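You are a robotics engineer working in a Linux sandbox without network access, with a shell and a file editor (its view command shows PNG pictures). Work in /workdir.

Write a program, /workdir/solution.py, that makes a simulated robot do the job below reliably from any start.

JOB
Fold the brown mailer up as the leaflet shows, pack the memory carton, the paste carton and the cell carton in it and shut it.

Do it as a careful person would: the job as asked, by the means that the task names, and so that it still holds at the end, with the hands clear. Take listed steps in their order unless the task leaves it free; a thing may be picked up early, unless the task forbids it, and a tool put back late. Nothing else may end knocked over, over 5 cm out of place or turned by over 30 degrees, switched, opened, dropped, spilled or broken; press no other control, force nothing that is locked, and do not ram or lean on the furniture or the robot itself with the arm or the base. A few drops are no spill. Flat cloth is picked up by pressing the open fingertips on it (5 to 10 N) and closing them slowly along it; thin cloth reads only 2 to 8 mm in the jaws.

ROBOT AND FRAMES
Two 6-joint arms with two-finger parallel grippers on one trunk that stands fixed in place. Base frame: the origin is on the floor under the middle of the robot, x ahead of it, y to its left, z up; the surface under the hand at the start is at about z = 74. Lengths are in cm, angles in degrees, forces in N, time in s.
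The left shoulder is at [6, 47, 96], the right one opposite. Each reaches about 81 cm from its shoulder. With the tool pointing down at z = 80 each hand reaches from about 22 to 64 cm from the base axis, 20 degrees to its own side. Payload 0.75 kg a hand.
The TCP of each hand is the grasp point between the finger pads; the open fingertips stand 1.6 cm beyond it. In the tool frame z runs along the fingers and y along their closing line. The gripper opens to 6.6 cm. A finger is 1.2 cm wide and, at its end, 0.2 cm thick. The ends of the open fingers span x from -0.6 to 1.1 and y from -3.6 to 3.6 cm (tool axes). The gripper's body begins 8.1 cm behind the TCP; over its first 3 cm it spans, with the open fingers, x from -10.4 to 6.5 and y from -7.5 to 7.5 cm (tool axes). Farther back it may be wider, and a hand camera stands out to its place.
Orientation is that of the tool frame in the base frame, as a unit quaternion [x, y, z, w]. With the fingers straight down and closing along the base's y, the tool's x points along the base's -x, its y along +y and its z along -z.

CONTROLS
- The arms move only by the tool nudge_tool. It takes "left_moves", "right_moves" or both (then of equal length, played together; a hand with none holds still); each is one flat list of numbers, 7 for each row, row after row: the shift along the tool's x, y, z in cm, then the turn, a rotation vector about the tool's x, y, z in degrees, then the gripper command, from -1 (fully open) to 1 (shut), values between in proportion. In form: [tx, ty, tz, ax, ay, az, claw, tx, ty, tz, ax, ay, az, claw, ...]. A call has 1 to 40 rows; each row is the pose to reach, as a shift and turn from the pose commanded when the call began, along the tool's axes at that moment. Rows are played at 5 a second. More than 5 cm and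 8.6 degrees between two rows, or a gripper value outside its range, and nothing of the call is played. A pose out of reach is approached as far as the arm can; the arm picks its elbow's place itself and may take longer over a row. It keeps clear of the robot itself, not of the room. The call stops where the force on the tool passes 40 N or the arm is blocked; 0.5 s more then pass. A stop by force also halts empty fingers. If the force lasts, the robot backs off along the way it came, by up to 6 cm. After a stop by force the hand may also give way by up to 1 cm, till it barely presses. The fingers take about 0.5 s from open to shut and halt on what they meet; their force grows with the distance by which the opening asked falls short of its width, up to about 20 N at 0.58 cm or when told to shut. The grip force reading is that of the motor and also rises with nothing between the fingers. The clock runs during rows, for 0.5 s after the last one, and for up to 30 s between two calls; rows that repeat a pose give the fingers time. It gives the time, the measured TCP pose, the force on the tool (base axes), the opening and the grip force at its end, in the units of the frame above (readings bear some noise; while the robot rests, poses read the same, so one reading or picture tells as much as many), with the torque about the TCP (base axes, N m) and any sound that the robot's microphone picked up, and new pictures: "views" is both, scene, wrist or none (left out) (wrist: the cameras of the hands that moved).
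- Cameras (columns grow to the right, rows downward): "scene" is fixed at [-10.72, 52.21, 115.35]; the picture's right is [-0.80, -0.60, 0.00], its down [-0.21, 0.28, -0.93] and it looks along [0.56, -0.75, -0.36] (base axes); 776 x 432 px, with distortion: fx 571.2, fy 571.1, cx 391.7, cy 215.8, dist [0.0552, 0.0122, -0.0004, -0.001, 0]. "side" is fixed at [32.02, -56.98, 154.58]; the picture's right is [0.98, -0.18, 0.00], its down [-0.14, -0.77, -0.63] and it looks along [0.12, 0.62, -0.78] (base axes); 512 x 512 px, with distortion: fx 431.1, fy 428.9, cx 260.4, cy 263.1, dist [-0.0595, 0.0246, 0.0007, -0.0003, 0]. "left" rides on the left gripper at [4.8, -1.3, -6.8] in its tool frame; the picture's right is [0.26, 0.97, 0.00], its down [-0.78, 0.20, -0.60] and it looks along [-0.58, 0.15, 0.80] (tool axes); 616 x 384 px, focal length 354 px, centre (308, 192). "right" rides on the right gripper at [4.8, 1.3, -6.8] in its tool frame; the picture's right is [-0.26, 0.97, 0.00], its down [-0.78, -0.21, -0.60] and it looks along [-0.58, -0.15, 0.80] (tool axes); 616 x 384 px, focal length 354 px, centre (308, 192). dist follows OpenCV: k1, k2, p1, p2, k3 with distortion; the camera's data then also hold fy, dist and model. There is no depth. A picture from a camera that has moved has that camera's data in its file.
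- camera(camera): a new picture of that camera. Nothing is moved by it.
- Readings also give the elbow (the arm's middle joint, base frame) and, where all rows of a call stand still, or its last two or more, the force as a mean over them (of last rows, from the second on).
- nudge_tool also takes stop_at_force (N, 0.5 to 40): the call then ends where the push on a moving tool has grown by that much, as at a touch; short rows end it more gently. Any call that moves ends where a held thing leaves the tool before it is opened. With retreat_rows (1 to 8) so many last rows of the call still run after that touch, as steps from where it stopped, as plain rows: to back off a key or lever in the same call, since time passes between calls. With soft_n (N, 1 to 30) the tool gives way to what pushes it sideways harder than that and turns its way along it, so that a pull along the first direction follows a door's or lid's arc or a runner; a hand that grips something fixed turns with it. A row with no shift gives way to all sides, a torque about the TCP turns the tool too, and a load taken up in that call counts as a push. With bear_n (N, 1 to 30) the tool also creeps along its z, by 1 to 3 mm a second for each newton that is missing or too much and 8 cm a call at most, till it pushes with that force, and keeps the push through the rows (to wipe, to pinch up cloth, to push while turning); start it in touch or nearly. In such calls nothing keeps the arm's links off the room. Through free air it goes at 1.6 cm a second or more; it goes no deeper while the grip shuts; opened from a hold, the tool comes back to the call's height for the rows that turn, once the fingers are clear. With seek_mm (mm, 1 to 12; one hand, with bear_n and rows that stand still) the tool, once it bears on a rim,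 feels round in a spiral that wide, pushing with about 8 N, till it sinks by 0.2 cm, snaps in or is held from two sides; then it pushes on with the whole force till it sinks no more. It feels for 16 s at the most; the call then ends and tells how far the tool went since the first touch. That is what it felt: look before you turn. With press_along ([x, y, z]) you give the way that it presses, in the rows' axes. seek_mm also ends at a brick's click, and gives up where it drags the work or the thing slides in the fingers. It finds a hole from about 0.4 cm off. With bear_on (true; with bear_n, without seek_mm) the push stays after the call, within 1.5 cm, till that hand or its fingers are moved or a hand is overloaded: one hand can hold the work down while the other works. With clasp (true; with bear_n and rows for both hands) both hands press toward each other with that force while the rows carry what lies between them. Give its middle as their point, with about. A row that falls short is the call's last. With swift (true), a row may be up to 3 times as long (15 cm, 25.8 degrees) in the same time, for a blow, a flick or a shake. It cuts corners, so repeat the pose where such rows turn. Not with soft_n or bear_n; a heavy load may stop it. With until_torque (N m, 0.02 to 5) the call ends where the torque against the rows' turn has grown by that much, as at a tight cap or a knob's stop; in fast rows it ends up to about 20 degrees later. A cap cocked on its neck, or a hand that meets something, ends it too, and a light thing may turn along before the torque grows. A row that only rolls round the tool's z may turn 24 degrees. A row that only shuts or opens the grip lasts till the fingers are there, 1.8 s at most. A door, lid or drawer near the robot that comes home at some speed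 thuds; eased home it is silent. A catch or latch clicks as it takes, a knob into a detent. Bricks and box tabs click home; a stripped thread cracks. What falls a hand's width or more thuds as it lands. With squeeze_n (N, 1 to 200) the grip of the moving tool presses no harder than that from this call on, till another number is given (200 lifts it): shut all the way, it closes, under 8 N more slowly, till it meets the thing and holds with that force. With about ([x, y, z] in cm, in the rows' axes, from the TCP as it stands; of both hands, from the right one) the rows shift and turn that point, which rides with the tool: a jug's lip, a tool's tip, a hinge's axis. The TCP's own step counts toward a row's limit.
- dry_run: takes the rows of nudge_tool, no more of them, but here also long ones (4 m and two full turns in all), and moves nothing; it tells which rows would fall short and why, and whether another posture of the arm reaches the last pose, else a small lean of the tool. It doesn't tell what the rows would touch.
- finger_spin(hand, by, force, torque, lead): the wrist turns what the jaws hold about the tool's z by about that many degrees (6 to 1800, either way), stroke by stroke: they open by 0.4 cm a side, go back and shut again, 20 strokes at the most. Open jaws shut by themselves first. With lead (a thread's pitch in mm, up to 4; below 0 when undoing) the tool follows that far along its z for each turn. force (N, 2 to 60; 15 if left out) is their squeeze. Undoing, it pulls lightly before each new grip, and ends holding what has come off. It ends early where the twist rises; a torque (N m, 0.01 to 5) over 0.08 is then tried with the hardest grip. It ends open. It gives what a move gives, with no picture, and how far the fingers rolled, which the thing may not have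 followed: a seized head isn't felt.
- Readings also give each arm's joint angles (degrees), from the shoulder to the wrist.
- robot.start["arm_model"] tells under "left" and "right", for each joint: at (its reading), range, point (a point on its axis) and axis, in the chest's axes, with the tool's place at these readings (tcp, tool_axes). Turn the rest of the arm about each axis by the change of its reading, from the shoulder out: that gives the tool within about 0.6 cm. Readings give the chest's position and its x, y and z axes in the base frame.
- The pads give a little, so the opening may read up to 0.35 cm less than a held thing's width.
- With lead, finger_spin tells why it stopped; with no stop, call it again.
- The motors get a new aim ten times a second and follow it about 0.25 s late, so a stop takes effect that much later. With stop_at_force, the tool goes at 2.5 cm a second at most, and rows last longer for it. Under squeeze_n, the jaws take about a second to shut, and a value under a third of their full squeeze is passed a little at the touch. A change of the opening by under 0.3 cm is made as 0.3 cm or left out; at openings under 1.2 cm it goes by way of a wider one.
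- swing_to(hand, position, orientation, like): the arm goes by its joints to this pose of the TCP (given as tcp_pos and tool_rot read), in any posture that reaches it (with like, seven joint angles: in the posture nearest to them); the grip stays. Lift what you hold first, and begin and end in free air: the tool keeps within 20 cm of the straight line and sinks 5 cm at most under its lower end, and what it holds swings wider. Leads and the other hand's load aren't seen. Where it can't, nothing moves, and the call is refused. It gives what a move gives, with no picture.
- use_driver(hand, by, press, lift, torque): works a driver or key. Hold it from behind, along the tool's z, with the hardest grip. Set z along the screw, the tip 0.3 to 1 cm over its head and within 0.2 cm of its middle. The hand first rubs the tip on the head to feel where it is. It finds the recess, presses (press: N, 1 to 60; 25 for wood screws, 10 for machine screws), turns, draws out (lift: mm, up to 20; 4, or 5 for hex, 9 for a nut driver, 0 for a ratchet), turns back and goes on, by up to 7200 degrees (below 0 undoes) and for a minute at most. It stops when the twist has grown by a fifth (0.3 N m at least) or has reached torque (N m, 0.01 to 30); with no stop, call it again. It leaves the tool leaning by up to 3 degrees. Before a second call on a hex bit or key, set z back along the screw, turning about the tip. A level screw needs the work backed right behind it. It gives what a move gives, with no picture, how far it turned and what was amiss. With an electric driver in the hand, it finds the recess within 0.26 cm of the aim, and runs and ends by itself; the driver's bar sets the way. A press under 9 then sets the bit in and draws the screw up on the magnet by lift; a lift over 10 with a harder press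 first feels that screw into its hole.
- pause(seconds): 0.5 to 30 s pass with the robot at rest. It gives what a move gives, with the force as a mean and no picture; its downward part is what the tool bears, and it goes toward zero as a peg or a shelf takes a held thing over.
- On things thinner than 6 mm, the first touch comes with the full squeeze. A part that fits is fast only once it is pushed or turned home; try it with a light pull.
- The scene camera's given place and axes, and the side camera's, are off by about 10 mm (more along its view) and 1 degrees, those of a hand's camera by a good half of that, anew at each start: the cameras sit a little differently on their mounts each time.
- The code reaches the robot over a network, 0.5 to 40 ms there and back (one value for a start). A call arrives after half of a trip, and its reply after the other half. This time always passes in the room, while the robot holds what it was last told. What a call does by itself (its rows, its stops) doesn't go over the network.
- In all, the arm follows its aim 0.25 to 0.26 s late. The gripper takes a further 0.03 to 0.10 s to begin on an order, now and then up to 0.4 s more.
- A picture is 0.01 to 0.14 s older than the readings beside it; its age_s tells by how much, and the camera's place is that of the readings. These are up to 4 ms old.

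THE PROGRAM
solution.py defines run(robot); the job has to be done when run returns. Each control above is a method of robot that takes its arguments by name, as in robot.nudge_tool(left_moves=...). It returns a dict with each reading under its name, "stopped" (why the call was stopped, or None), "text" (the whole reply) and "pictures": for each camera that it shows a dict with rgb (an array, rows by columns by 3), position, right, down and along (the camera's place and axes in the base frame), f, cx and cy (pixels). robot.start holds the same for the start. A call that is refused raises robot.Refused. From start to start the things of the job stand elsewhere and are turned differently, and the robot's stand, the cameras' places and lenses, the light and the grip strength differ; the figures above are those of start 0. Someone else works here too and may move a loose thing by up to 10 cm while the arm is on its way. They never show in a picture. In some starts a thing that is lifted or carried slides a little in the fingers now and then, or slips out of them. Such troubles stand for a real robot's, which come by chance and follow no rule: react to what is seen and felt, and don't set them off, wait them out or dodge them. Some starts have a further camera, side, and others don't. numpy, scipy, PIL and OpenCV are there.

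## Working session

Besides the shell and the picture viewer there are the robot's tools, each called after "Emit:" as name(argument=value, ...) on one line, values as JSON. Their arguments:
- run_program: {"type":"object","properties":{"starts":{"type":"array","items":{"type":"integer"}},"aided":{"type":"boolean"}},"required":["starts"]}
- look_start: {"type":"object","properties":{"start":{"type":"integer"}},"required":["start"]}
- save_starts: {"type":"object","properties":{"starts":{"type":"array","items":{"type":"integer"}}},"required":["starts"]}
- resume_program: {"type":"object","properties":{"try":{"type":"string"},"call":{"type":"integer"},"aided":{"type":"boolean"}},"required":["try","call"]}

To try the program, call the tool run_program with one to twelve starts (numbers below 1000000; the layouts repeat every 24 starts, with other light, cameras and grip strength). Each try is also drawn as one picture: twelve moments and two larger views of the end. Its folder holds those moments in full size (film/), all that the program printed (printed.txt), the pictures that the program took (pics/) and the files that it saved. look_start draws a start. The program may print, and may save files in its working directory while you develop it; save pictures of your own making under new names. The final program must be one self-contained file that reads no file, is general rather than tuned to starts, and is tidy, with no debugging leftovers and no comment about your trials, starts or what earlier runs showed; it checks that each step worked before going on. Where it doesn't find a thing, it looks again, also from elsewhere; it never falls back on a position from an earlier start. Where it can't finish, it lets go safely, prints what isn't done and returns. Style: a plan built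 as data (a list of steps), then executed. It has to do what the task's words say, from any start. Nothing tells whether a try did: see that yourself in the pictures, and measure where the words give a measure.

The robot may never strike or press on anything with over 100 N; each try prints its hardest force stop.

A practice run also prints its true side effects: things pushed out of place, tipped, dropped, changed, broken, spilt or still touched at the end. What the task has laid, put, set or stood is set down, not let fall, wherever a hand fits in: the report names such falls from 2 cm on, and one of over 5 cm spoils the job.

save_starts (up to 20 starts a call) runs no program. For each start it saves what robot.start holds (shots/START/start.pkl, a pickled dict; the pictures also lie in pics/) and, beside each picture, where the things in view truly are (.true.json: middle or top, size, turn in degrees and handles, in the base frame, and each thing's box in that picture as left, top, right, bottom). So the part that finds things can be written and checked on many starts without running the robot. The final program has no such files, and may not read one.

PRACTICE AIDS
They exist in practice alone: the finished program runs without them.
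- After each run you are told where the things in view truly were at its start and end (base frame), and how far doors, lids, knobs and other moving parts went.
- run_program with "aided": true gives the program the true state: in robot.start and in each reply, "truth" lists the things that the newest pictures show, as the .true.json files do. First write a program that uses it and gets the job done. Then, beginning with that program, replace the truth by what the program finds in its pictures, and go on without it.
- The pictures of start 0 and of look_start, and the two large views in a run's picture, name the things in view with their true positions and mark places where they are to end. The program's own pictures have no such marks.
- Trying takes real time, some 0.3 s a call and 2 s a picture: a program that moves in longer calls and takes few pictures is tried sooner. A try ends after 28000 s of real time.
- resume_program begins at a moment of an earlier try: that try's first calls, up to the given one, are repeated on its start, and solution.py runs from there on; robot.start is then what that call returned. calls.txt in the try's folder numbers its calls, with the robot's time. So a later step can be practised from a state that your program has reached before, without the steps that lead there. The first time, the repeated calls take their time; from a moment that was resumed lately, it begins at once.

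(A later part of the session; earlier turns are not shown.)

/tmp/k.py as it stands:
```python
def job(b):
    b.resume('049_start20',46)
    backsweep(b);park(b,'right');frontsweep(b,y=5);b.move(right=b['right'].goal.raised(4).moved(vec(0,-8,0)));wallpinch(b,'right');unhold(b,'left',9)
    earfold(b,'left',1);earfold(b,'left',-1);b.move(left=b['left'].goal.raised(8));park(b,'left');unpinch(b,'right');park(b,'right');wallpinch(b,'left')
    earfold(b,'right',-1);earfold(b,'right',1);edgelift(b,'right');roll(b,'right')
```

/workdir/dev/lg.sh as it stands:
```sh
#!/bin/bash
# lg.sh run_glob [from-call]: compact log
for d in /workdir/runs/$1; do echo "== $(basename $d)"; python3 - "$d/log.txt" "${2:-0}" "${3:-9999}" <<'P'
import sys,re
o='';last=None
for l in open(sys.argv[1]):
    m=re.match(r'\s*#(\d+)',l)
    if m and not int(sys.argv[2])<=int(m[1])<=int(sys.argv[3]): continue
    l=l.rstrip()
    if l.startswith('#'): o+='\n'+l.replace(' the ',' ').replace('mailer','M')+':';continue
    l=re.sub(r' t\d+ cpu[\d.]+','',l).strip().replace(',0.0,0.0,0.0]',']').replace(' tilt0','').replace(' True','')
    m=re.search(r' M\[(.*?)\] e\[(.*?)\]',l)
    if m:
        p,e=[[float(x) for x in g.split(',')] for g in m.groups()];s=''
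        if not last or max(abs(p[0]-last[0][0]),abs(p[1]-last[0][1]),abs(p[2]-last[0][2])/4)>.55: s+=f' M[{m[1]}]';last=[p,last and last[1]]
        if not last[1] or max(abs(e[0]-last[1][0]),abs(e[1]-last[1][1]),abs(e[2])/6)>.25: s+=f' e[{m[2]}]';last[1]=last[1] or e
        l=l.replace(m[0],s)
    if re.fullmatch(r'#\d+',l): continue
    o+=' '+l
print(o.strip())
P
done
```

```bash
cd /workdir; for s in 96 103; do dev/lg.sh "067_start$s" | cut -c1-420; done
```

```text
== 067_start96
#0 find things: #23 memory 0.93 [50.1,12.4,20.9] e[-0.3,-0.4,0.0,-0.1] #23 memory/side 0.42 [50.2,12.0,27.0] e[-0.2,-0.8,1.3,6.0] #23 paste 0.99 [37.3,14.1,9.2] e[-0.3,-0.3,0.0,0.2] #23 paste/side 0.70 [37.3,13.7,9.9] e[-0.3,-0.7,0.4,0.9] #23 cell 0.89 [56.6,-0.5,0.2] e[-0.4,-0.4,0.0,-1.8] #23 cell/side 0.38 [56.5,-0.7,6.7] e[-0.5,-0.6,1.0,4.7]
#23 move cartons out of way: #26 cell 0.96 [56.5,-0.5,1.2] e[-0.5,-0.4,0.0,-0.8] #33 cell 0.87 [49.7,3.0,1.9] e[-0.4,-0.3,0.0,-0.1]
#35 move cartons out of way: #38 memory 0.97 [50.1,12.4,21.1] e[-0.3,-0.4,0.0,0.1] #51 memory 0.96 [54.6,12.0,80.2] e[-0.4,-0.4,0.0,0.2]
#53 move cartons out of way: #56 paste 0.97 [37.2,14.1,9.2] e[-0.4,-0.3,0.0,0.2] #67 paste 0.95 [32.1,8.8,49.0] e[-0.4,-0.4,0.0,-0.0]
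#69 move cartons out of way: #72 paste 0.95 [32.5,9.2,49.1] e[0.0,0.0,0.0,0.1] #84 paste 0.96 [63.2,-26.9,49.2] e[-0.4,-0.1,0.0,0.2]
#86 move cartons out of way: #89 cell 0.96 [49.7,3.0,2.1] e[-0.4,-0.3,0.0,0.1] #100 cell 0.96 [63.1,16.0,1.1] e[-0.5,-0.4,0.0,0.1]
#102 bring M to its place: #106 M[33.9,-15.0,-15.0] e[-0.6,-0.2,-0.2] #115 M[37.6,-11.1,-5.0]
#115 bring M to its place: #128 M[37.8,-10.7,0.0]
#128 measure up:
#151 bend up back ear: #164 M[38.2,-9.8,-2.0] RBE=16(-3)
#164 bend up front ear: #177 M[38.7,-8.9,-3.0] RFE=15
#177 hold M:
#186 lift back wall: #198 e[-0.3,-0.3,-0.6] BW=26 RBE=26
#198 lift front wall: #210 FW=21 RFE=25
#210 hold M:
#221 raise back wall: #232 e[-0.3,-0.2,0.0] BW=85 L=1 LBE=-7(+7) RBE=?(-5)
#232 let go of M:
#234 bring M to its place: #238 LBE=-7(+7) RBE=-3 #247 M[41.5,-9.6,-1.0]
#247 hold M: #250 BW=82 LBE=-7(+7) #256 LBE=-7(+7)
#256 raise front wall: #266 FW=83 LBE=-7(+7) RFE=?(1)
#266 hold M: #271 RFE=2 #278 e[-0.3,-0.3,0.2] FW=87
#278 fold left back ear in: #289 BW=64 LBE=93(+4)
#289 fold left front ear in: #300 FW=87 LFE=97
#300 hold M: #305 e[-0.5,-0.5,0.2] FW=83 #312 FW=88
#312 fold right front ear in: #323 FW=87 RFE=95
#323 fold right back ear in: #334 BW=64 RBE=92
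#334 lift right side: #345 ROW=31
#345 set back wall upright: #355 BW=86 L=1
#355 roll right side wall over: #366 heard: click #372 M[41.3,-9.6,-4.0] BW=88 RFE=89 ROW=90 RWT=83(+7) RIW=97(-7)
#372 hold M: #377 e[-0.3,-0.2,-0.5] RWT=83(+7) RIW=97(-7) #384 tilt2 RBE=89 RWT=83(+7) RIW=97(-7)
#384 lift left side: #395 LOW=?(32) RWT=83(+7) RIW=97(-7)
#395 roll left side wall over: #406 heard: click #412 M[41.1,-9.4,0.0] e[-0.3,-0.4,0.1] LFE=89 LWT=84(+6) LIW=95(-5) RWT=82(+8) RIW=97(-7)
#412 let go of M:
#414 pack cartons: #417 memory 0.97 [54.7,11.9,80.2] e[-0.3,-0.5,0.0,0.2] #429 memory 0.96 [38.2,7.8,80.4] e[-0.3,-0.4,0.0,-0.6]
#431 pack cartons: #435 memory 0.96 [38.6,8.2,80.1] e[0.1,-0.0,0.0,-0.9] #443 memory 0.94 [38.6,-10.2,360.7,8.9,0.9,-0.3] e[-0.2,-0.0,-0.3,0.7] #446 LOW=90 LWT=84(+6) RWT=82(+8) RIW=97(-7) #456 LWT=84(+6) RWT=82(+8) RIW=97(-7) #457 memory 0.96 [41.2,-10.1,358.4,0.3,0.0,0.0] e[-0.2,-0.2,0.0,-0.6]
#461 pack cartons: #464 paste 0.96 [63.2,-27.0,49.1] e[-0.4,-0.2,0.0,0.1] #473 paste 0.90 [39.0,-14.2,358.5,9.7,0.1,-12.0] e[-0.2,-0.0,-0.4,-0.5] tilt12 #476 e[-0.3,-0.1,-0.2] LWT=84(+6) RWT=82(+8) RIW=97(-7) #486 M[41.7,-9.5,-1.0] LWT=84(+6) RWT=82(+8) RIW=97(-7) #487 paste 0.95 [41.9,-14.1,358.2,0.3,0.0,0.0] e[-0.2,-0.1,0.0,0.2]
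#491 pack cartons: #494 cell 0.96 [63.2,16.0,1.2] e[-0.4,-0.4,0.0,0.2] #506 cell 0.96 [37.9,8.6,40.8] e[-0.3,-0.5,0.0,-0.2]
#508 pack cartons: #512 cell 0.96 [38.3,9.0,41.1] e[0.1,-0.1,0.0,0.1] #518 cell 0.94 [39.5,-5.3,359.2,9.3,0.1,11.9] e[-0.1,0.0,-0.2,0.2] tilt12 #521 LBE=89 LWT=84(+6) RWT=82(+8) #531 LWT=84(+6) RWT=82(+8) #532 cell 0.96 [42.0,-4.9,359.4,0.3,0.0,0.0] e[-0.2,-0.2,0.0,0.4]
#535 hold M: #538 LWT=84(+6) RWT=82(+8) #545 tilt2 LWT=84(+6) RWT=82(+8) RIW=97(-7)
#545 bend right wing in: #555 e[-0.3,-0.2,-0.3] LWT=84(+6) LIW=95(-5) Rw=?(94) RWT=82(+8) RIW=97(-7)
#555 hold M: #560 e[-0.3,-0.2,-0.5] LWT=84(+6) LIW=95(-5) Rw=96 RWT=82(+8) RIW=97(-7) #567 M[41.4,-10.4,-1.0] L=6 LWT=84(+6) LIW=96(-6) Rw=116(-22) RWT=82(+8) RIW=98(-8)
#567 bend left wing in: #577 L=2 Lw=?(100) LWT=84(+6) LIW=96(-6) Rw=112(-18) RWT=81(+9) RIW=98(-8)
#577 let go of M:
#579 bend tuck: #582 e[-0.3,-0.2,0.0] L=4(-3) Lw=98 LWT=84(+6) LIW=96(-6) Rw=96 RWT=81(+9) #593 M[55.7,-10.1,-1.0] L=20 T=14 LWT=83(+7) LIW=96(-6) RWT=81(+9) RIW=98(-8)
#593 bring M to its place: #596 LWT=83(+7) LIW=96(-6) RWT=81(+9) RIW=98(-8) #599 FAILED the front wall isn't between the fingers #606 M[57.3,-9.5,7.0] FW=90 LWT=83(+7) LIW=96(-6) RWT=81(+9) RIW=98(-8)
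#606 bring M to its place: #609 L=17 LWT=83(+7) RWT=81(+9) RIW=98(-8) #612 FAILED the front wall isn't between the fingers #619 M[59.1,-8.7,16.0] LWT=83(+7) LIW=97(-7) RWT=80(+10) RIW=99(-9)
#619 bring M to its place: #622 LWT=83(+7) LIW=97(-7) RWT=80(+10) RIW=99(-9) #625 FAILED the front wall isn't between the fingers #632 M[60.3,-8.4,24.0] LWT=82(+8) LIW=97(-7) RWT=80(+10) RIW=99(-9)
#632 bring M to its place: #635 e[-0.3,-0.2,-2.2] LWT=82(+8) LIW=97(-7) RWT=80(+10) RIW=99(-9) #635 FAILED the right arm can't reach [ 56.6 -13.2  78.2] #640 e[-0.3,-0.4,-1.7] LWT=82(+8) LIW=97(-7) RWT=80(+10) RIW=99(-9)
#640 bring M to its place: #643 e[-0.3,-0.2,-1.9] LWT=82(+8) LIW=97(-7) RWT=80(+10) RIW=99(-9) #643 FAILED the right arm can't reach [ 56.6 -13.2  78.2] #648 LWT=82(+8) LIW=97(-7) RWT=80(+10) RIW=99(-9)
#648 bring M to its place: #651 e[-0.3,-0.2,-2.1] LWT=82(+8) LIW=97(-7) RWT=80(+10) RIW=99(-9) #651 FAILED the right arm can't reach [ 56.6 -13.2  78.2] #656 T=14(-5) LWT=82(+8) LIW=97(-7) RWT=80(+10) RIW=99(-9)
#656 bring M to its place: #659 e[-0.3,-0.2,-2.0] LWT=82(+8) LIW=97(-7) RWT=80(+10) RIW=99(-9) #659 FAILED the right arm can't reach [ 56.6 -13.2  78.2] #664 T=14(-5) LWT=82(+8) LIW=97(-7) RWT=80(+10) RIW=99(-9)
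#664 bring M to its place: #667 e[-0.3,-0.2,-2.2] LWT=82(+8) LIW=97(-7) RWT=80(+10) RIW=99(-9) #667 FAILED the right arm can't reach [ 56.6 -13.2  78.2] #672 e[-0.3,-0.4,-1.6] T=14(-5) LWT=82(+8) LIW=97(-7) RWT=80(+10) RIW=99(-9)
#672 bring M to its place: #675 e[-0.3,-0.2,-2.0] T=14(-5) LWT=82(+8) LIW=97(-7) RWT=80(+10) RIW=99(-9) #675 FAILED the right arm can't reach [ 56.6 -13.2  78.2] #680 e[-0.3,-0.4,-1.4] LWT=82(+8) LIW=97(-7) RWT=80(+10) RIW=99(-9) #685 T=14(-5) Lw=98(+6) LWT=82(+8) LIW=97(-7) RWT=80(+10) RIW=99(-9)
#685 NOT DONE bend tuck:
== 067_start103
#0 find things: #23 memory 0.95 [26.8,2.6,146.8] e[-0.2,0.1,0.0,-0.2] #23 memory/side 0.26 [27.1,2.8,133.8] e[0.1,0.3,1.3,-13.2] #23 paste 0.97 [38.0,-2.0,273.4] e[-0.1,-0.0,0.0,0.4] #23 paste/side 0.57 [37.9,-1.9,449.8] e[-0.2,0.1,0.4,-3.2] #23 cell 0.95 [55.1,-9.2,72.3] e[-0.0,0.2,0.0,-0.7] #23 cell/side 0.50 [54.3,-8.8,72.5] e[-0.8,0.6,1.0,-0.5]
#23 move cartons out of way: #26 memory 0.97 [26.8,2.8,147.1] e[-0.2,0.3,0.0,0.1] #37 memory 0.96 [28.8,-50.6,146.8] e[0.1,0.3,0.0,-0.2]
#39 move cartons out of way: #42 paste 0.96 [38.0,-1.8,273.4] e[-0.1,0.2,0.0,0.4] #53 paste 0.96 [68.4,-36.1,213.3] e[0.1,0.3,0.0,0.3]
#55 move cartons out of way: #58 cell 0.95 [55.1,-9.0,73.0] e[0.0,0.4,0.0,-0.0] #69 cell 0.96 [60.6,-45.1,52.9] e[0.1,0.3,0.0,-0.1]
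#71 bring M to its place: #74 M[37.2,-32.1,10.0] e[-0.1,0.3,-0.1] #83 M[36.0,-17.3,9.0]
#83 bring M to its place: #87 e[-0.0,0.0,-0.3] #96 M[35.7,-13.3,-1.0]
#96 measure up:
#119 bend up back ear: #132 M[36.0,-12.7,-3.0] RBE=17
#132 bend up front ear: #145 RFE=16
#145 hold M:
#154 lift back wall: #166 BW=26 RBE=26
#166 lift front wall: #178 M[36.4,-12.4,-6.0] FW=21 RFE=26(-4)
#178 hold M:
#189 raise back wall: #200 BW=85 L=1 LBE=-5(+5) RBE=-3
#200 let go of M:
#202 bring M to its place: #215 M[41.5,-10.2,-3.0]
#215 hold M: #218 BW=80
#224 raise front wall: #234 FW=85 RFE=?(-4)
#234 hold M: #239 RFE=-3 #246 M[42.0,-10.0,0.0] FW=89
#246 fold left back ear in: #257 BW=64 LBE=91(+4)
#257 fold left front ear in: #268 FW=88 LFE=100
#268 hold M: #273 e[-0.1,-0.1,0.8] FW=85 #280 FW=88
#280 fold right front ear in: #291 FW=88 RFE=92
#291 fold right back ear in: #302 BW=64 RBE=90(+4)
#302 lift right side: #313 ROW=30
#313 set back wall upright: #323 BW=85 L=0
#323 roll right side wall over: #334 heard: click #340 M[41.3,-10.3,-2.0] BW=88 ROW=90 RWT=86(+4) RIW=93(-3)
#340 hold M: #352 tilt1
#352 lift left side: #363 LOW=?(32)
#363 roll left side wall over: #374 heard: click #380 M[41.2,-10.1,2.0] tilt1 LFE=89 LOW=90 LWT=82(+8) LIW=97(-7)
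#380 let go of M:
#382 pack cartons: #385 memory 0.97 [28.8,-50.5,147.0] e[0.1,0.4,0.0,0.0] #392 memory 0.94 [39.2,-11.1,2.6,8.9,1.3,-0.2] e[-0.2,0.2,-0.4,0.6] tilt1 #395 LWT=82(+8) LIW=97(-7) #405 LWT=82(+8) LIW=97(-7) #406 memory 0.96 [41.7,-10.7,0.1,0.3,0.0,0.0] e[-0.1,0.2,0.0,0.1]
#409 pack cartons: #412 paste 0.96 [68.4,-36.1,213.2] e[0.1,0.3,0.0,0.2] #421 paste 0.92 [39.4,-14.9,0.3,9.6,-0.1,-12.0] e[-0.3,0.2,-0.5,0.3] tilt12 #424 LWT=82(+8) LIW=97(-7) #434 M[42.0,-10.1,2.0] LWT=82(+8) LIW=97(-7) #435 paste 0.97 [42.5,-14.8,-0.0,0.3,0.0,0.0] e[-0.1,0.2,0.0,-0.0]
#437 pack cartons: #440 cell 0.95 [60.6,-45.1,52.8] e[0.1,0.3,0.0,-0.2] #448 cell 0.94 [39.8,-6.0,2.1,9.4,-0.2,11.9] e[-0.0,0.2,-0.4,0.1] tilt11 #451 LWT=82(+8) LIW=97(-7) #461 LWT=82(+8) LIW=97(-7) #462 cell 0.96 [42.5,-6.0,4.8,0.3,0.0,0.0] e[-0.1,0.2,0.0,0.8]
#464 hold M: #467 LWT=82(+8) LIW=97(-7) #474 tilt1 LWT=82(+8) LIW=97(-7)
#474 bend right wing in: #484 LWT=82(+8) LIW=97(-7) Rw=95 RWT=85(+5)
#484 hold M: #489 LWT=82(+8) LIW=97(-7) RWT=85(+5) #496 e[-0.2,-0.0,-0.7] tilt1 LWT=82(+8) LIW=97(-7) Rw=100(-5) RWT=85(+5)
#496 bend left wing in: #506 e[-0.1,0.0,0.4] Lw=?(97) LWT=82(+8) LIW=98(-8) RWT=84(+6) RIW=95(-5)
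#506 let go of M:
#508 bend tuck: #511 Lw=96 LWT=82(+8) LIW=98(-8) Rw=95 RWT=84(+6) #522 L=?(2) T=56 LWT=82(+8) LIW=98(-8) RWT=84(+6) RIW=95(-5)
#522 shut lid: #525 LWT=82(+8) LIW=98(-8) RWT=84(+6) RIW=95(-5) #537 M[37.4,-11.8,9.0] L=13 T=64 LWT=81(+9) LIW=98(-8) RWT=84(+6) RIW=96(-6)
#537 shut lid: #540 LWT=81(+9) LIW=98(-8) RWT=84(+6) RIW=96(-6) #552 M[35.7,-12.2,9.0] BW=91 L=92 T=88(-5) LWT=81(+9) LIW=98(-8) RWT=83(+7) RIW=96(-6)
#552 END:
```

```bash
cd /workdir; export OMP_NUM_THREADS=1; python3 dev/d.py 067_start96 579 593; echo; python3 dev/d.py 067_start103 508 552; echo; for s in 99 101 106 107 109 111 116; do dev/lg.sh "067_start$s" | grep -m1 "bend tuck" | sed 's/ [LR][WI][TW]=[0-9]*([+-][0-9]*)//g' | cut -c1-300; done
```

```text
#579 M41.7,-10.0,0 LIW=96 FW=90 LWT=84 BW=89 LFE=89 LOW=90 ROW=90 RFE=89 LBE=89 RBE=89 RWT=81 Rw=96 RIW=98 L=4 Lw=98 |r11 w6.6 [-6.5,-18.3,19.4] [-2.4,-22.8,16.9] F[1,1,-7] 
#580 M41.7,-10.0,0 |r14 w5.0 [2.0,-2.5,23.0] [6.8,-2.7,24.4] F[-8,-6,-1] 
#583 M41.7,-10.0,0 |r3 w4.0 [3.1,-2.1,18.4] [7.1,-2.1,18.5] F[-11,-9,-3] 
#584 M41.8,-10.0,0,t1 |r4 w0.2 [5.1,-2.0,18.5] F[3,2,4] 
#585 M55.3,-11.0,-3,t30 L=34 T=29 |r28 w0.2 [-9.8,-2.0,14.8] F[-3,-7,5] 
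#586 M55.5,-11.0,-3,t31 
#587 M54.8,-10.1,-1,t34 L=22 T=5 |r7 w0.2 [-9.4,-1.9,17.6] F[1,1,0] 
#588 M55.7,-10.1,-1 L=20 T=14 |r5 w4.0 [-17.5,-2.1,19.2] [-15.5,-2.0,22.7] F[5,9,-4] 
#589 M55.7,-10.1,-1 |r19 w6.6 [-20.2,-18.7,19.2] [-16.0,-23.0,16.7] F[1,0,4] 

#508 M42.2,-10.6,2 LIW=98 ROW=90 RFE=89 RWT=84 RIW=95 LWT=82 RBE=89 FW=89 BW=89 LOW=90 LBE=89 LFE=90 Lw=96 Rw=95 |r11 w6.6 [-7.9,-18.1,19.2] [-3.9,-22.7,16.7] F[6,2,-3] 
#509 M42.2,-10.6,2 |r13 w5.0 [3.3,-1.9,22.7] [8.1,-2.0,24.1] F[2,2,2] 
#512 M42.2,-10.6,2 |r3 w4.0 [3.5,-2.1,18.0] [7.5,-2.1,18.0] F[-14,-10,-3] 
#513 M42.2,-10.6,2 |r4 w0.2 [5.5,-2.1,18.0] F[-15,-11,0] 
#514 M42.4,-10.4,1,t6 L=9 T=96 |r28 w0.2 [3.6,-2.1,15.9] F[-6,-5,15] 
#515 M42.5,-10.3,1,t5 FW=91 
#516 M42.5,-10.4,2 L=2 T=58 |r7 w0.2 [3.2,-2.1,17.1] F[-1,0,0] 
#517 M42.5,-10.4,2 T=56 |r5 w4.0 [-3.8,-2.2,18.9] [-1.8,-2.1,22.4] F[5,8,-4] 
#518 M42.5,-10.4,2 |r19 w6.6 [-8.2,-18.3,19.0] [-4.2,-22.9,16.6] F[-1,0,3] 
#523 M42.5,-10.4,2 |r15 w3.9 [2.1,-0.0,23.2] [6.0,-0.0,23.2] F[-16,-13,-6] 
#526 M41.0,-10.6,2 BW=91 T=134 |r15 w4.4 [0.6,-0.3,11.5] [4.9,-0.3,11.5] F[12,10,2] 
#527 M39.9,-10.6,1 L=-2 T=142 |r4 w3.7 [1.6,-0.2,11.2] [5.3,-0.2,11.2] F[13,11,-1] 
#528 M39.8,-10.6,0 L=40 |r7 w3.7 [-0.3,-0.1,6.9] [2.6,-0.1,9.2] F[2,1,10] 
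#529 M36.5,-10.2,1 L=20 T=109 |r5 w6.6 [-1.9,-0.2,6.8] [4.6,-0.2,7.6] F[-3,-7,3] 
#530 M36.1,-10.3,0,t3 L=23 T=105 |r8 w6.6 [-1.3,-0.1,6.2] [5.2,-0.1,7.0] F[2,2,28] 
#531 M36.1,-10.2,0,t3 
#532 M36.1,-10.2,0 L=11 T=59 |r7 w6.6 [-1.3,-0.4,14.0] [5.2,-0.2,14.9] F[2,0,-7] 
#533 M37.4,-11.8,9 L=13 T=64 |r15 w6.6 [-5.0,-16.4,19.3] [-1.5,-21.5,16.9] F[9,0,-1] 
#538 M37.4,-11.8,9 |r12 w4.2 [1.7,0.2,22.7] [5.9,0.2,22.7] F[-13,-8,-4] 
#541 M37.9,-11.7,8 L=27 T=121 |r15 w4.3 [-1.8,-0.3,11.6] [2.5,-0.2,11.6] F[10,9,2] 
#542 M37.6,-11.8,8 T=128 |r4 w3.6 [-1.3,-0.3,11.6] [2.4,-0.2,11.6] F[12,8,0] 
#543 M37.1,-12.0,7 L=66 T=126 |r7 w3.6 [-3.4,-0.3,6.5] [-0.5,-0.2,8.8] F[0,1,6] 
#544 M35.8,-12.1,9 L=77 T=100 |r5 w6.6 [-6.6,0.0,6.7] [-0.1,-0.0,7.5] F[-5,-7,4] 
#545 M35.6,-12.3,9 FW=89 L=92 T=88 |r8 w6.6 [-6.7,0.1,5.4] [-0.2,-0.0,6.1] F[-1,1,22] 
#546 M35.6,-12.2,9 
#547 M35.7,-12.2,9 |r7 w6.6 [-6.0,-0.1,14.3] [0.5,-0.0,15.2] F[0,0,-6] 
#548 M35.7,-12.2,9 |r17 w6.6 [-3.2,-16.3,19.2] [0.2,-21.4,16.7] F[6,0,-3] 

#610 bend tuck: #613 L=5 Lw=102 Rw=96 #624 M[56.3,-9.9,2.0] L=18 T=13
#558 bend tuck: #561 L=5(-3) Rw=93 #572 M[54.0,-9.2,3.0] L=?(18) T=16
#618 bend tuck: #621 M[41.1,-10.3,3.0] e[0.4,0.2,-0.0] L=6(-3) Rw=97 #632 M[58.1,-9.7,2.0] L=17 T=10(-4)
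#566 bend tuck: #569 Lw=99 Rw=95 #580 M[52.6,-9.4,0.0] L=19 T=18
#555 bend tuck: #558 L=6 Lw=100 Rw=96 #569 M[60.4,-10.2,0.0] e[-19.3,-0.2,2.7] L=17(-12) T=6(-6) the mailer isn't where it should be #569 FAILED the mailer isn't where it should be #575 e[-19.3,-0.2,2.7] L=17(-12) T=6(-6) the mailer isn't where it should be #598 FW=90(-11) L=17 T=6
#567 bend tuck: #570 e[-0.1,-0.4,-1.3] L=6(-4) Lw=98 Rw=93 #581 M[59.3,-11.0,-4.0] e[-0.3,-0.6,-1.8] L=14(-4) T=7
#546 bend tuck: #549 M[41.7,-10.2,2.0] L=6 Lw=92 Rw=97 #560 M[59.9,-10.7,-3.0] L=?(15) T=7(-3)
```

```bash
cd /workdir; cat src/model.py; cat dev/v.py dev/k.py
```

```text
# ---------------------------------------------------------------- the things
# The mailer's frame lies on the table under the middle of its floor: x points to the
# lid, y to the left. All outlines are those of the flat blank.

CARD = 0.3
WALL_X, WALL_HEIGHT, LID_LENGTH = 5.15, 6.3, 9.94
SIDE_Y, EAR_Y, WING_Y = 8.82, 8.5, 7.71
TOP_Y, INNER_Y, EDGE_Y = 15.13, 15.82, 21.8


def mirrored(half):
    return half + [(x, -y) for x, y in half[::-1]]


class Face:
    """A flat convex piece of a thing, with points spread along its edges and over it."""

    def __init__(self, outline, thickness, spacing):
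        corners = np.array(outline, float)
        sides = np.roll(corners, -1, 0) - corners
        lengths = np.linalg.norm(sides, axis=1)
        normals = sides[:, ::-1] * (1, -1) / lengths[:, None]
        self.normals = normals * np.sign(((corners - corners.mean(0)) * normals).sum(1))[:, None]
        self.limits = (corners * self.normals).sum(1)
        self.thickness = thickness
        self.corners = np.c_[corners, np.full(len(corners), thickness / 2)]
        self.rim, self.outward = np.array([
            ((*corner + side * along / length, thickness / 2), (*normal, 0))
            for corner, side, length, normal in zip(corners, sides, lengths, self.normals) if length > 0.9
            for along in np.linspace(0.3, length - 0.3, max(2, int(length / spacing)))]).swapaxes(0, 1)
        grid = corners.mean(0) + np.mgrid[-4:5, -4:5].reshape(2, -1).T * 4 * spacing
        grid = grid[self.holds(grid, -0.2)]
        self.spread = np.c_[grid, np.full(len(grid), thickness / 2)]

    def holds(self, points, margin=0.0):
        return (points[:, :2] @ self.normals.T <= self.limits + margin).all(1)


class Thing:
    """Something made of faces. `place` is x, y, turn, lift, pitch and roll."""
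    halo = np.zeros((0, 3))

    def __init__(self, name, place):
        self.name = name
        self.place = np.r_[place, np.zeros(6 - len(place))].astype(float)

    @property
    def origin(self):
        return vec(self.place[0], self.place[1], TABLE + self.place[3])

    @property
    def axes(self):
        return rot_z(self.place[2]) @ rot_y(self.place[4]) @ rot_x(self.place[5])

    def point(self, *own):
        return self.origin + self.axes @ own

    def at(self, *place):
        """A likeness of the thing at another place."""
        other = copy(self)
        Thing.__init__(other, self.name, place)
        return other

    def gather(self, kind):
        """The faces' corners, rim or spread points in the base frame."""
        return np.vstack([getattr(self.faces[name], kind) @ axes.T + shift
                          for name, (axes, shift) in self.frames().items()])

    def pierce(self, eye, points):
        """For rays from the eye through the points: how far along them (1 at the
        point) the first face lies, and that face's normal."""
        first, normal = np.full(len(points), np.inf), np.zeros((len(points), 3))
        for name, (axes, shift) in self.frames().items():
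            face, start, way = self.faces[name], (eye - shift) @ axes, (points - eye) @ axes
            far = (face.thickness / 2 - start[2]) / np.where(way[:, 2] == 0, 1e-9, way[:, 2])
            hit = (far > 0) & (far < first) & face.holds(start + way * far[:, None], 0.1)
            first[hit], normal[hit] = far[hit], axes[:, 2]
        return first, normal


def panels():
    """name: (parent, a point of the crease, the way out from it, outline)."""
    table = {
        "floor": (None, (0, 0), (1, 0), mirrored([(-5.15, 8.82), (5.15, 8.82)])),
        "front wall": ("floor", (-5.15, 0), (-1, 0), mirrored([(-11.37, 8.5), (-5.15, 8.5)])),
        "back wall": ("floor", (5.15, 0), (1, 0), mirrored([(5.15, 8.5), (11.45, 8.5)])),
        "lid": ("back wall", (11.45, 0), (1, 0), mirrored([(11.45, 7.71), (21.39, 7.71)])),
        "tuck": ("lid", (21.39, 0), (1, 0), mirrored([(21.39, 7.22), (25, 7.2), (26.42, 6.62), (27.02, 5.2)]))}
    ear = [(5.5, 8.5), (5.5, 12.6), (5.75, 13.05), (9.6, 13.05), (11.1, 10.7), (11.2, 8.5)]
    for side, s in SIDES.items():
        for name, parent, y, outline in (
                ("front ear", "front wall", EAR_Y, [(-x, y) for x, y in ear]),
                ("back ear", "back wall", EAR_Y, ear),
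                ("wing", "lid", WING_Y, [(11.75, 7.71), (11.8, 8.5), (12.3, 9.7), (13.7, 11.4), (16, 13),
                                         (19, 13), (20.72, 7.71)]),
                ("outer wall", "floor", SIDE_Y, [(-5.3, 8.82), (-5.3, 15.13), (5.3, 15.13), (5.3, 8.82)]),
                ("wall top", f"{side} outer wall", TOP_Y,
                 [(-4.95, 15.13), (-4.91, 15.82), (4.91, 15.82), (4.95, 15.13)]),
                ("inner wall", f"{side} wall top", INNER_Y,
                 [(-4.91, 15.82), (-4.6, 21.8), (4.6, 21.8), (4.91, 15.82)])):
            table[f"{side} {name}"] = (parent, (0, s * y), (0, s), [(x, s * y) for x, y in outline])
    return table


PANELS = panels()
CREASES = list(PANELS)[1:]


class Mailer(Thing):
    """Where the mailer lies, and how far each crease is folded (degrees)."""
    faces = {name: Face(panel[3], CARD, 0.7) for name, panel in PANELS.items()}

    def __init__(self, place, folds=()):
        super().__init__("mailer", place)
        self.folds = {**dict.fromkeys(PANELS, 0.0), **dict(folds)}

    def at(self, *place):
        return Mailer(place, self.folds)

    def folded(self, folds):
        return Mailer(self.place, {**self.folds, **folds})

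    def become(self, other):
        self.place[:] = other.place
        self.folds.update(other.folds)

    def frames(self):
        """For each panel, axes and shift that take points of the flat blank to where it has them."""
        frames = {"floor": (self.axes, self.origin)}
        for name, (parent, crease, out, _) in PANELS.items():
            if parent:
                axes, shift = frames[parent]
                hinge = vec(*crease, CARD / 2)
                fold = rot_x(out[1] * self.folds[name]) if out[1] else rot_y(-out[0] * self.folds[name])
                frames[name] = axes @ fold, shift + axes @ (hinge - fold @ hinge)
        return frames


# ---------------------------------------------------------------- the cartons

CARTONS = {"memory": vec(8.2, 4.2, 1.6), "paste": vec(9.0, 2.6, 1.8), "cell": vec(5.2, 3.6, 1.6)}


class Carton(Thing):
    """A small box; its frame lies under its middle, with x along its length."""

    def __init__(self, name, place):
        super().__init__(name, place)
        self.shape(CARTONS[name])

    def shape(self, size):
        """Takes the length, width and height that it has as it lies."""
        self.size, self.faces, self.sides = size, {}, {}
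        self.halo = np.array([(size / 2 + (2, 2, 0)) * (i, j, 1) for i, j in product((-1, 0, 1), repeat=2) if i or j])
        for k, sign in product(range(3), (1, -1)):
            axes = np.roll(np.eye(3), 2 - k, 1) * (1, sign, sign)
            a, b, depth = np.abs(self.size @ axes) / 2
            self.faces[k, sign] = Face(mirrored([(-a, b), (a, b)]), 0, 0.35)
            self.sides[k, sign] = axes, axes[:, 2] * depth + vec(0, 0, self.size[2] / 2)

    def frames(self):
        own, origin = self.axes, self.origin
        return {name: (own @ axes, origin + own @ shift) for name, (axes, shift) in self.sides.items()}
# offline vision harness
import pickle,json,glob,sys,time,os
for f in('core','model','sight','bench','layout','fold','pack','plan'):
    if os.path.exists(f'/workdir/src/{f}.py'): exec(compile(open(f'/workdir/src/{f}.py').read(),f,'exec'))
np.set_printoptions(precision=2,suppress=True,linewidth=200)
class Rb:
    def __init__(s,d): s.start=d
def shot(s):
    d=pickle.load(open(f'/workdir/shots/{s}/start.pkl','rb'));T={}
    for f in glob.glob(f'/workdir/shots/{s}/pics/*.true.json'):
        for t in json.load(open(f))['things']: T[t['name']]=t
    return d,T
class Replay:
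    "gives back the recorded replies in order"
    class Refused(Exception): pass
    def __init__(s,run): s.log=pickle.load(open(glob.glob(f'/workdir/runs/{run}/rec.pkl')[0],'rb'));s.i=0;s.start=s.get(0)
    def get(s,i):
        n,name,k,e,s.T=s.log[i];return dict(e,pictures={c:dict(p,rgb=cv2.imdecode(p['rgb'],1)) for c,p in e['pictures'].items()})
    def __getattr__(s,name):
        if name.startswith('__'): raise AttributeError(name)
        def call(**k):
            s.i+=1;assert s.log[s.i][1]==name,(s.i,name,s.log[s.i][1]);return s.get(s.i)
        return call
def true_place(T,n='brown mailer'): t=T[n];return vec(*t['centre'][:2],t['yaw']+90*(n=='brown mailer'))
def overlay(*S,scale=1):
    v=S[0].view;im=v.picture['rgb'][:,:,::-1].copy();im[v.masked]=im[v.masked]*.7+(40,0,40)
    im=cv2.resize(im,None,fx=scale,fy=scale,interpolation=cv2.INTER_CUBIC if scale>1 else cv2.INTER_AREA)
    for s in S:
        vt=s.votes()
        for p,k,o,st in zip(s.pixels,vt,s.outer,s.strength):
            if np.abs(p).max()<3000: cv2.circle(im,tuple(((p+.5)*scale).astype(int)),1 if scale<=1 else 2,(255,0,0) if np.isnan(st) else ((0,255,0) if o else (0,255,255)) if k>0 else (0,0,255),-1)
    return im
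def tile(ims,n,out='/tmp/m.png'):
    H=max(i.shape[0] for i in ims);W=max(i.shape[1] for i in ims);ims=[cv2.copyMakeBorder(i,0,H-i.shape[0],0,W-i.shape[1],0) for i in ims]
    while len(ims)%n: ims.append(np.zeros_like(ims[0]))
    cv2.imwrite(out,np.vstack([np.hstack(ims[i:i+n]) for i in range(0,len(ims),n)]))
# kinematic what-if helper
exec(open('/workdir/dev/te.py').read().split("def ev(")[0])
_c=open('/workdir/dev/clear.py').read();exec(_c[:_c.index('def draw')])
def fresh_bench(folds={},place=WORK):
    B=Bench(Rb(shot(20)[0]));B.mailer.place[:3]=place;B.folds.update(folds);return B
BOX={'front wall':90,'back wall':90,**{f'{s} {p}':90 for s in SIDES for p in('front ear','back ear','outer wall','wall top','inner wall')}}
```

```bash
cd /workdir; cat > dev/lq.sh <<'E'
#!/bin/bash
# lq.sh glob [from to]: very compact log (only retries, failures, large errors)
/workdir/dev/lg.sh "$@" | sed -E 's/ [LR](WT|IW)=[0-9]+(\([+-][0-9]+\))?//g; s/ #[0-9]+ [a-z]+\/side [0-9.]+ \[[^]]*\] e\[[^]]*\]//g; s/ [LR][BF]E=-[0-9]+\([+-][0-9]+\)//g; s/ e\[-?0\.[0-5],-?0\.[0-5],(-?[01]\.[0-9]|-?0\.[0-5],-?[01]\.[0-9])\]//g; s/( #[0-9]+)+( #[0-9]+)/\2/g; s/ #[0-9]+$//' | grep -vE '^#[0-9]+ (let go of M|hold M|measure up):$'
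E
chmod +x dev/lq.sh; for s in 97 99 101; do dev/lq.sh "067_start$s" | awk '/bend tuck/{print;exit}1' | cut -c1-330; done
```

```text
== 067_start97
#0 find things: #23 memory 0.96 [35.7,13.3,107.2] #23 paste 0.95 [42.2,13.6,94.0] #23 cell 0.99 [62.1,11.7,89.2] e[-0.1,-0.7,0.0,-2.8]
#23 move cartons out of way: #26 paste 0.94 [42.1,13.7,94.3] #33 paste 0.88 [44.1,13.4,93.8]
#35 move cartons out of way: #38 cell 0.96 [62.0,11.8,90.8] e[-0.2,-0.6,0.0,-1.2] #45 cell 0.83 [57.1,14.9,90.9]
#47 move cartons out of way: #50 memory 0.97 [35.6,13.3,107.7] #61 memory 0.96 [35.1,9.2,107.4]
#63 move cartons out of way: #63 FAILED there is no way to move a carton #69 M[43.4,-10.5,-39.0]
#69 move cartons out of way: #69 FAILED there is no way to move a carton
#75 move cartons out of way: #75 FAILED there is no way to move a carton
#81 move cartons out of way: #81 FAILED there is no way to move a carton
#87 move cartons out of way: #87 FAILED there is no way to move a carton
#93 move cartons out of way: #93 FAILED there is no way to move a carton
#99 move cartons out of way: #99 FAILED there is no way to move a carton
#105 move cartons out of way: #105 FAILED there is no way to move a carton
#111 move cartons out of way: #111 FAILED there is no way to move a carton
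#117 move cartons out of way: #117 FAILED there is no way to move a carton
#123 move cartons out of way: #123 FAILED there is no way to move a carton
#135 NOT DONE move cartons out of way:
== 067_start99
#0 find things: #23 memory 0.96 [35.3,18.6,90.8] #23 paste 0.99 [58.4,9.3,225.5] #23 cell 0.89 [46.1,19.8,203.4]
#23 move cartons out of way: #26 paste 0.96 [58.4,9.3,224.4] #33 paste 0.08 [54.5,13.5,225.5] e[0.4,-4.8,0.0,21.5] #36 paste 0.98 [54.1,18.9,25.6] e[0.0,0.6,0.0,1.6]
#38 move cartons out of way: #41 memory 0.97 [35.2,18.6,90.8] #52 memory 0.96 [35.2,22.4,11.2]
#54 move cartons out of way: #57 paste 0.96 [54.1,18.5,24.9] #68 paste 0.95 [55.9,19.3,46.4]
#70 move cartons out of way: #73 cell 0.96 [46.1,19.8,203.5] #84 cell 0.96 [45.7,20.8,183.2]
#86 bring M to its place: #90 M[41.8,-16.0,-147.0] #99 M[38.5,-10.5,-103.0]
#99 bring M to its place: #112 M[39.2,-10.2,-63.0]
#112 bring M to its place: #125 M[38.0,-10.7,-14.0]
#125 bring M to its place: #138 M[37.9,-11.2,-1.0]
#161 bend up back ear: #174 M[38.3,-10.4,-2.0] RBE=17
#174 bend up front ear: #187 RFE=18
#196 lift back wall: #208 BW=26 RBE=26
#208 lift front wall: #220 M[38.9,-9.8,-4.0] FW=20 RFE=26
#231 raise back wall: #242 BW=86 L=2 RBE=?(-4)
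#244 bring M to its place: #248 RBE=-3 #257 M[41.3,-10.1,-2.0]
#257 hold M: #260 BW=84
#266 raise front wall: #276 FW=84 RFE=-2
#276 hold M: #288 FW=89
#288 fold left back ear in: #299 BW=65 LBE=90(+4)
#299 fold left front ear in: #310 FW=88 LFE=98
#310 hold M: #315 FW=84 #322 FW=88
#322 fold right front ear in: #333 FW=88 RFE=95
#333 fold right back ear in: #344 BW=65 RBE=92(+4)
#344 lift right side: #355 ROW=30(+4)
#355 set back wall upright: #365 BW=87 L=1
#365 roll right side wall over: #376 heard: click #382 M[40.7,-10.3,-4.0] L=-2 RFE=89 ROW=90
#382 hold M: #387 M[41.2,-10.2,-1.0] #394 tilt1
#394 lift left side: #405 LOW=?(33)
#405 roll left side wall over: #416 heard: click #422 M[40.8,-10.0,2.0] BW=89 LFE=89 LOW=90
#424 pack cartons: #427 memory 0.97 [35.1,22.3,10.9] #438 memory 0.96 [29.1,12.2,52.1]
#440 pack cartons: #444 memory 0.96 [29.3,13.0,52.0] #450 memory 0.94 [38.7,-10.4,362.4,9.0,1.7,-0.1] tilt1 #464 memory 0.96 [41.6,-10.2,361.1,0.3,0.0,0.0]
#467 pack cartons: #470 paste 0.96 [55.8,19.2,46.3] #482 paste 0.95 [39.3,5.5,5.8]
#484 pack cartons: #488 paste 0.95 [39.6,6.1,6.0] #495 paste 0.93 [39.3,-14.5,361.2,9.5,0.5,-12.1] tilt12 #508 M[41.6,-10.2,2.0] #509 paste 0.97 [42.5,-14.2,360.9,0.3,0.0,0.0]
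#513 pack cartons: #516 cell 0.96 [45.6,20.7,183.0] #527 cell 0.96 [37.9,9.0,223.1]
#529 pack cartons: #533 cell 0.96 [38.1,9.6,223.2] #534 FAILED the right arm can't reach [38.2  9.7 74.4]
#540 pack cartons: #543 cell 0.96 [38.1,9.6,223.2] #549 cell 0.93 [39.2,-5.7,362.4,9.3,-0.6,12.0] tilt12 #563 cell 0.96 [42.1,-5.3,363.6,0.3,0.0,0.0]
#566 hold M: #576 tilt2
#576 bend right wing in: #586 Rw=?(96)
#586 hold M: #591 Rw=96 #598 L=6 Rw=119(-23)
#598 bend left wing in: #608 L=2 Lw=?(102) Rw=115(-19)
#610 bend tuck: #613 L=5 Lw=102 Rw=96 #624 M[56.3,-9.9,2.0] L=18 T=13
== 067_start101
#0 find things: #23 memory 0.99 [60.0,5.7,72.5] e[-0.7,-0.1,0.0,-0.5] #23 paste 0.99 [38.0,7.5,156.6] e[-0.6,-0.1,0.0,-0.4] #23 cell 0.99 [46.8,10.8,86.3] e[-0.7,-0.1,0.0,0.3]
#23 move cartons out of way: #26 memory 0.97 [59.9,5.7,73.7] e[-0.8,-0.1,0.0,0.7] #33 memory 0.94 [54.1,13.5,72.3] e[-0.8,-0.1,0.0,0.3]
#35 move cartons out of way: #38 cell 0.91 [46.7,10.8,84.7] e[-0.8,-0.1,0.0,-1.3] #45 cell 0.88 [45.3,12.2,86.1] e[-0.7,-0.0,0.0,0.1]
#47 move cartons out of way: #50 memory 0.97 [54.3,13.4,72.2] e[-0.6,-0.2,0.0,0.2] #61 memory 0.97 [56.0,15.2,92.4]
#63 move cartons out of way: #66 paste 0.96 [37.9,7.5,156.7] e[-0.7,-0.1,0.0,-0.3] #77 paste 0.96 [27.4,9.3,96.8] e[-0.7,0.0,0.0,-0.2]
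#79 move cartons out of way: #82 cell 0.93 [45.4,12.1,85.7] e[-0.6,-0.1,0.0,-0.3] #93 cell 0.96 [41.1,7.5,86.4] e[-0.6,-0.1,0.0,0.4]
#95 move cartons out of way: #98 cell 0.96 [41.0,7.8,86.2] e[-0.7,0.2,0.0,0.2] #109 cell 0.96 [27.8,-34.5,87.2]
#111 bring M to its place: #115 M[40.8,-9.3,-83.0] e[-0.7,0.1,-0.1] #124 M[41.5,-9.6,-37.0]
#124 bring M to its place: #137 M[41.0,-9.8,-2.0]
#160 bend up back ear: #173 RBE=16
#173 bend up front ear: #186 M[41.7,-8.8,-3.0] RFE=17
#195 lift back wall: #207 BW=26 RBE=26
#207 lift front wall: #219 FW=21 RFE=26
#230 raise back wall: #241 BW=86 L=1 RBE=?(-6)
#241 raise front wall: #251 FW=85 RFE=?(-4)
#251 hold M: #256 RFE=-3 #263 FW=88
#263 fold left back ear in: #274 BW=64 LBE=92(+4)
#274 fold left front ear in: #285 FW=88 LFE=100
#285 hold M: #290 FW=86 #297 FW=88
#297 fold right front ear in: #308 FW=88 RFE=96
#308 fold right back ear in: #319 BW=64 RBE=90(+3)
#319 lift right side: #330 ROW=29(+3)
#330 set back wall upright: #340 BW=86 L=1
#340 roll right side wall over: #351 heard: click #357 M[41.4,-8.8,-6.0] RFE=89 ROW=90
#359 bring M to its place: #372 M[41.3,-10.0,1.0]
#372 hold M: #375 BW=89 #382 tilt2
#382 lift left side: #393 LOW=?(31)
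#393 roll left side wall over: #404 heard: click #410 tilt1 LFE=89
#412 pack cartons: #415 memory 0.97 [56.0,15.3,92.5] #428 memory 0.97 [37.9,7.0,212.4] e[-0.6,0.0,0.0,0.4]
#430 pack cartons: #434 memory 0.97 [37.9,7.3,212.4] e[-0.6,0.3,0.0,0.4] #441 memory 0.94 [38.6,-10.6,3.5,9.3,1.2,-0.0] e[-0.6,0.2,-0.3,0.5] tilt1 #444 LOW=90 #455 memory 0.96 [41.1,-9.9,1.6,0.3,0.0,0.0] e[-0.6,0.2,0.0,-0.4]
#458 pack cartons: #462 paste 0.97 [27.5,9.6,96.7] e[-0.6,0.3,0.0,-0.3] #469 paste 0.93 [38.9,-14.3,1.4,9.4,-0.1,-12.0] e[-0.6,0.1,-0.2,0.4] tilt12 #483 paste 0.97 [41.7,-14.2,0.4,0.3,0.0,0.0] e[-0.6,0.2,0.0,0.4]
#487 pack cartons: #490 cell 0.97 [27.7,-34.3,87.1] e[-0.6,0.2,0.0,0.1] #497 cell 0.94 [39.0,-5.4,2.8,9.5,-0.1,12.0] e[-0.7,0.2,-0.2,-0.2] tilt11 #511 cell 0.94 [41.7,-5.0,3.8,0.3,0.0,0.0] e[-0.6,0.2,0.0,-0.2]
#514 hold M: #517 e[-0.6,-0.2,0.2] #524 LBE=89
#524 bend right wing in: #534 Rw=?(96)
#534 hold M: #539 Rw=93 #546 M[41.2,-10.6,4.0] L=6(-4) Rw=112(-16)
#546 bend left wing in: #556 L=2 Lw=102(-4) Rw=109(-13)
#558 bend tuck: #561 L=5(-3) Rw=93 #572 M[54.0,-9.2,3.0] L=?(18) T=16
```

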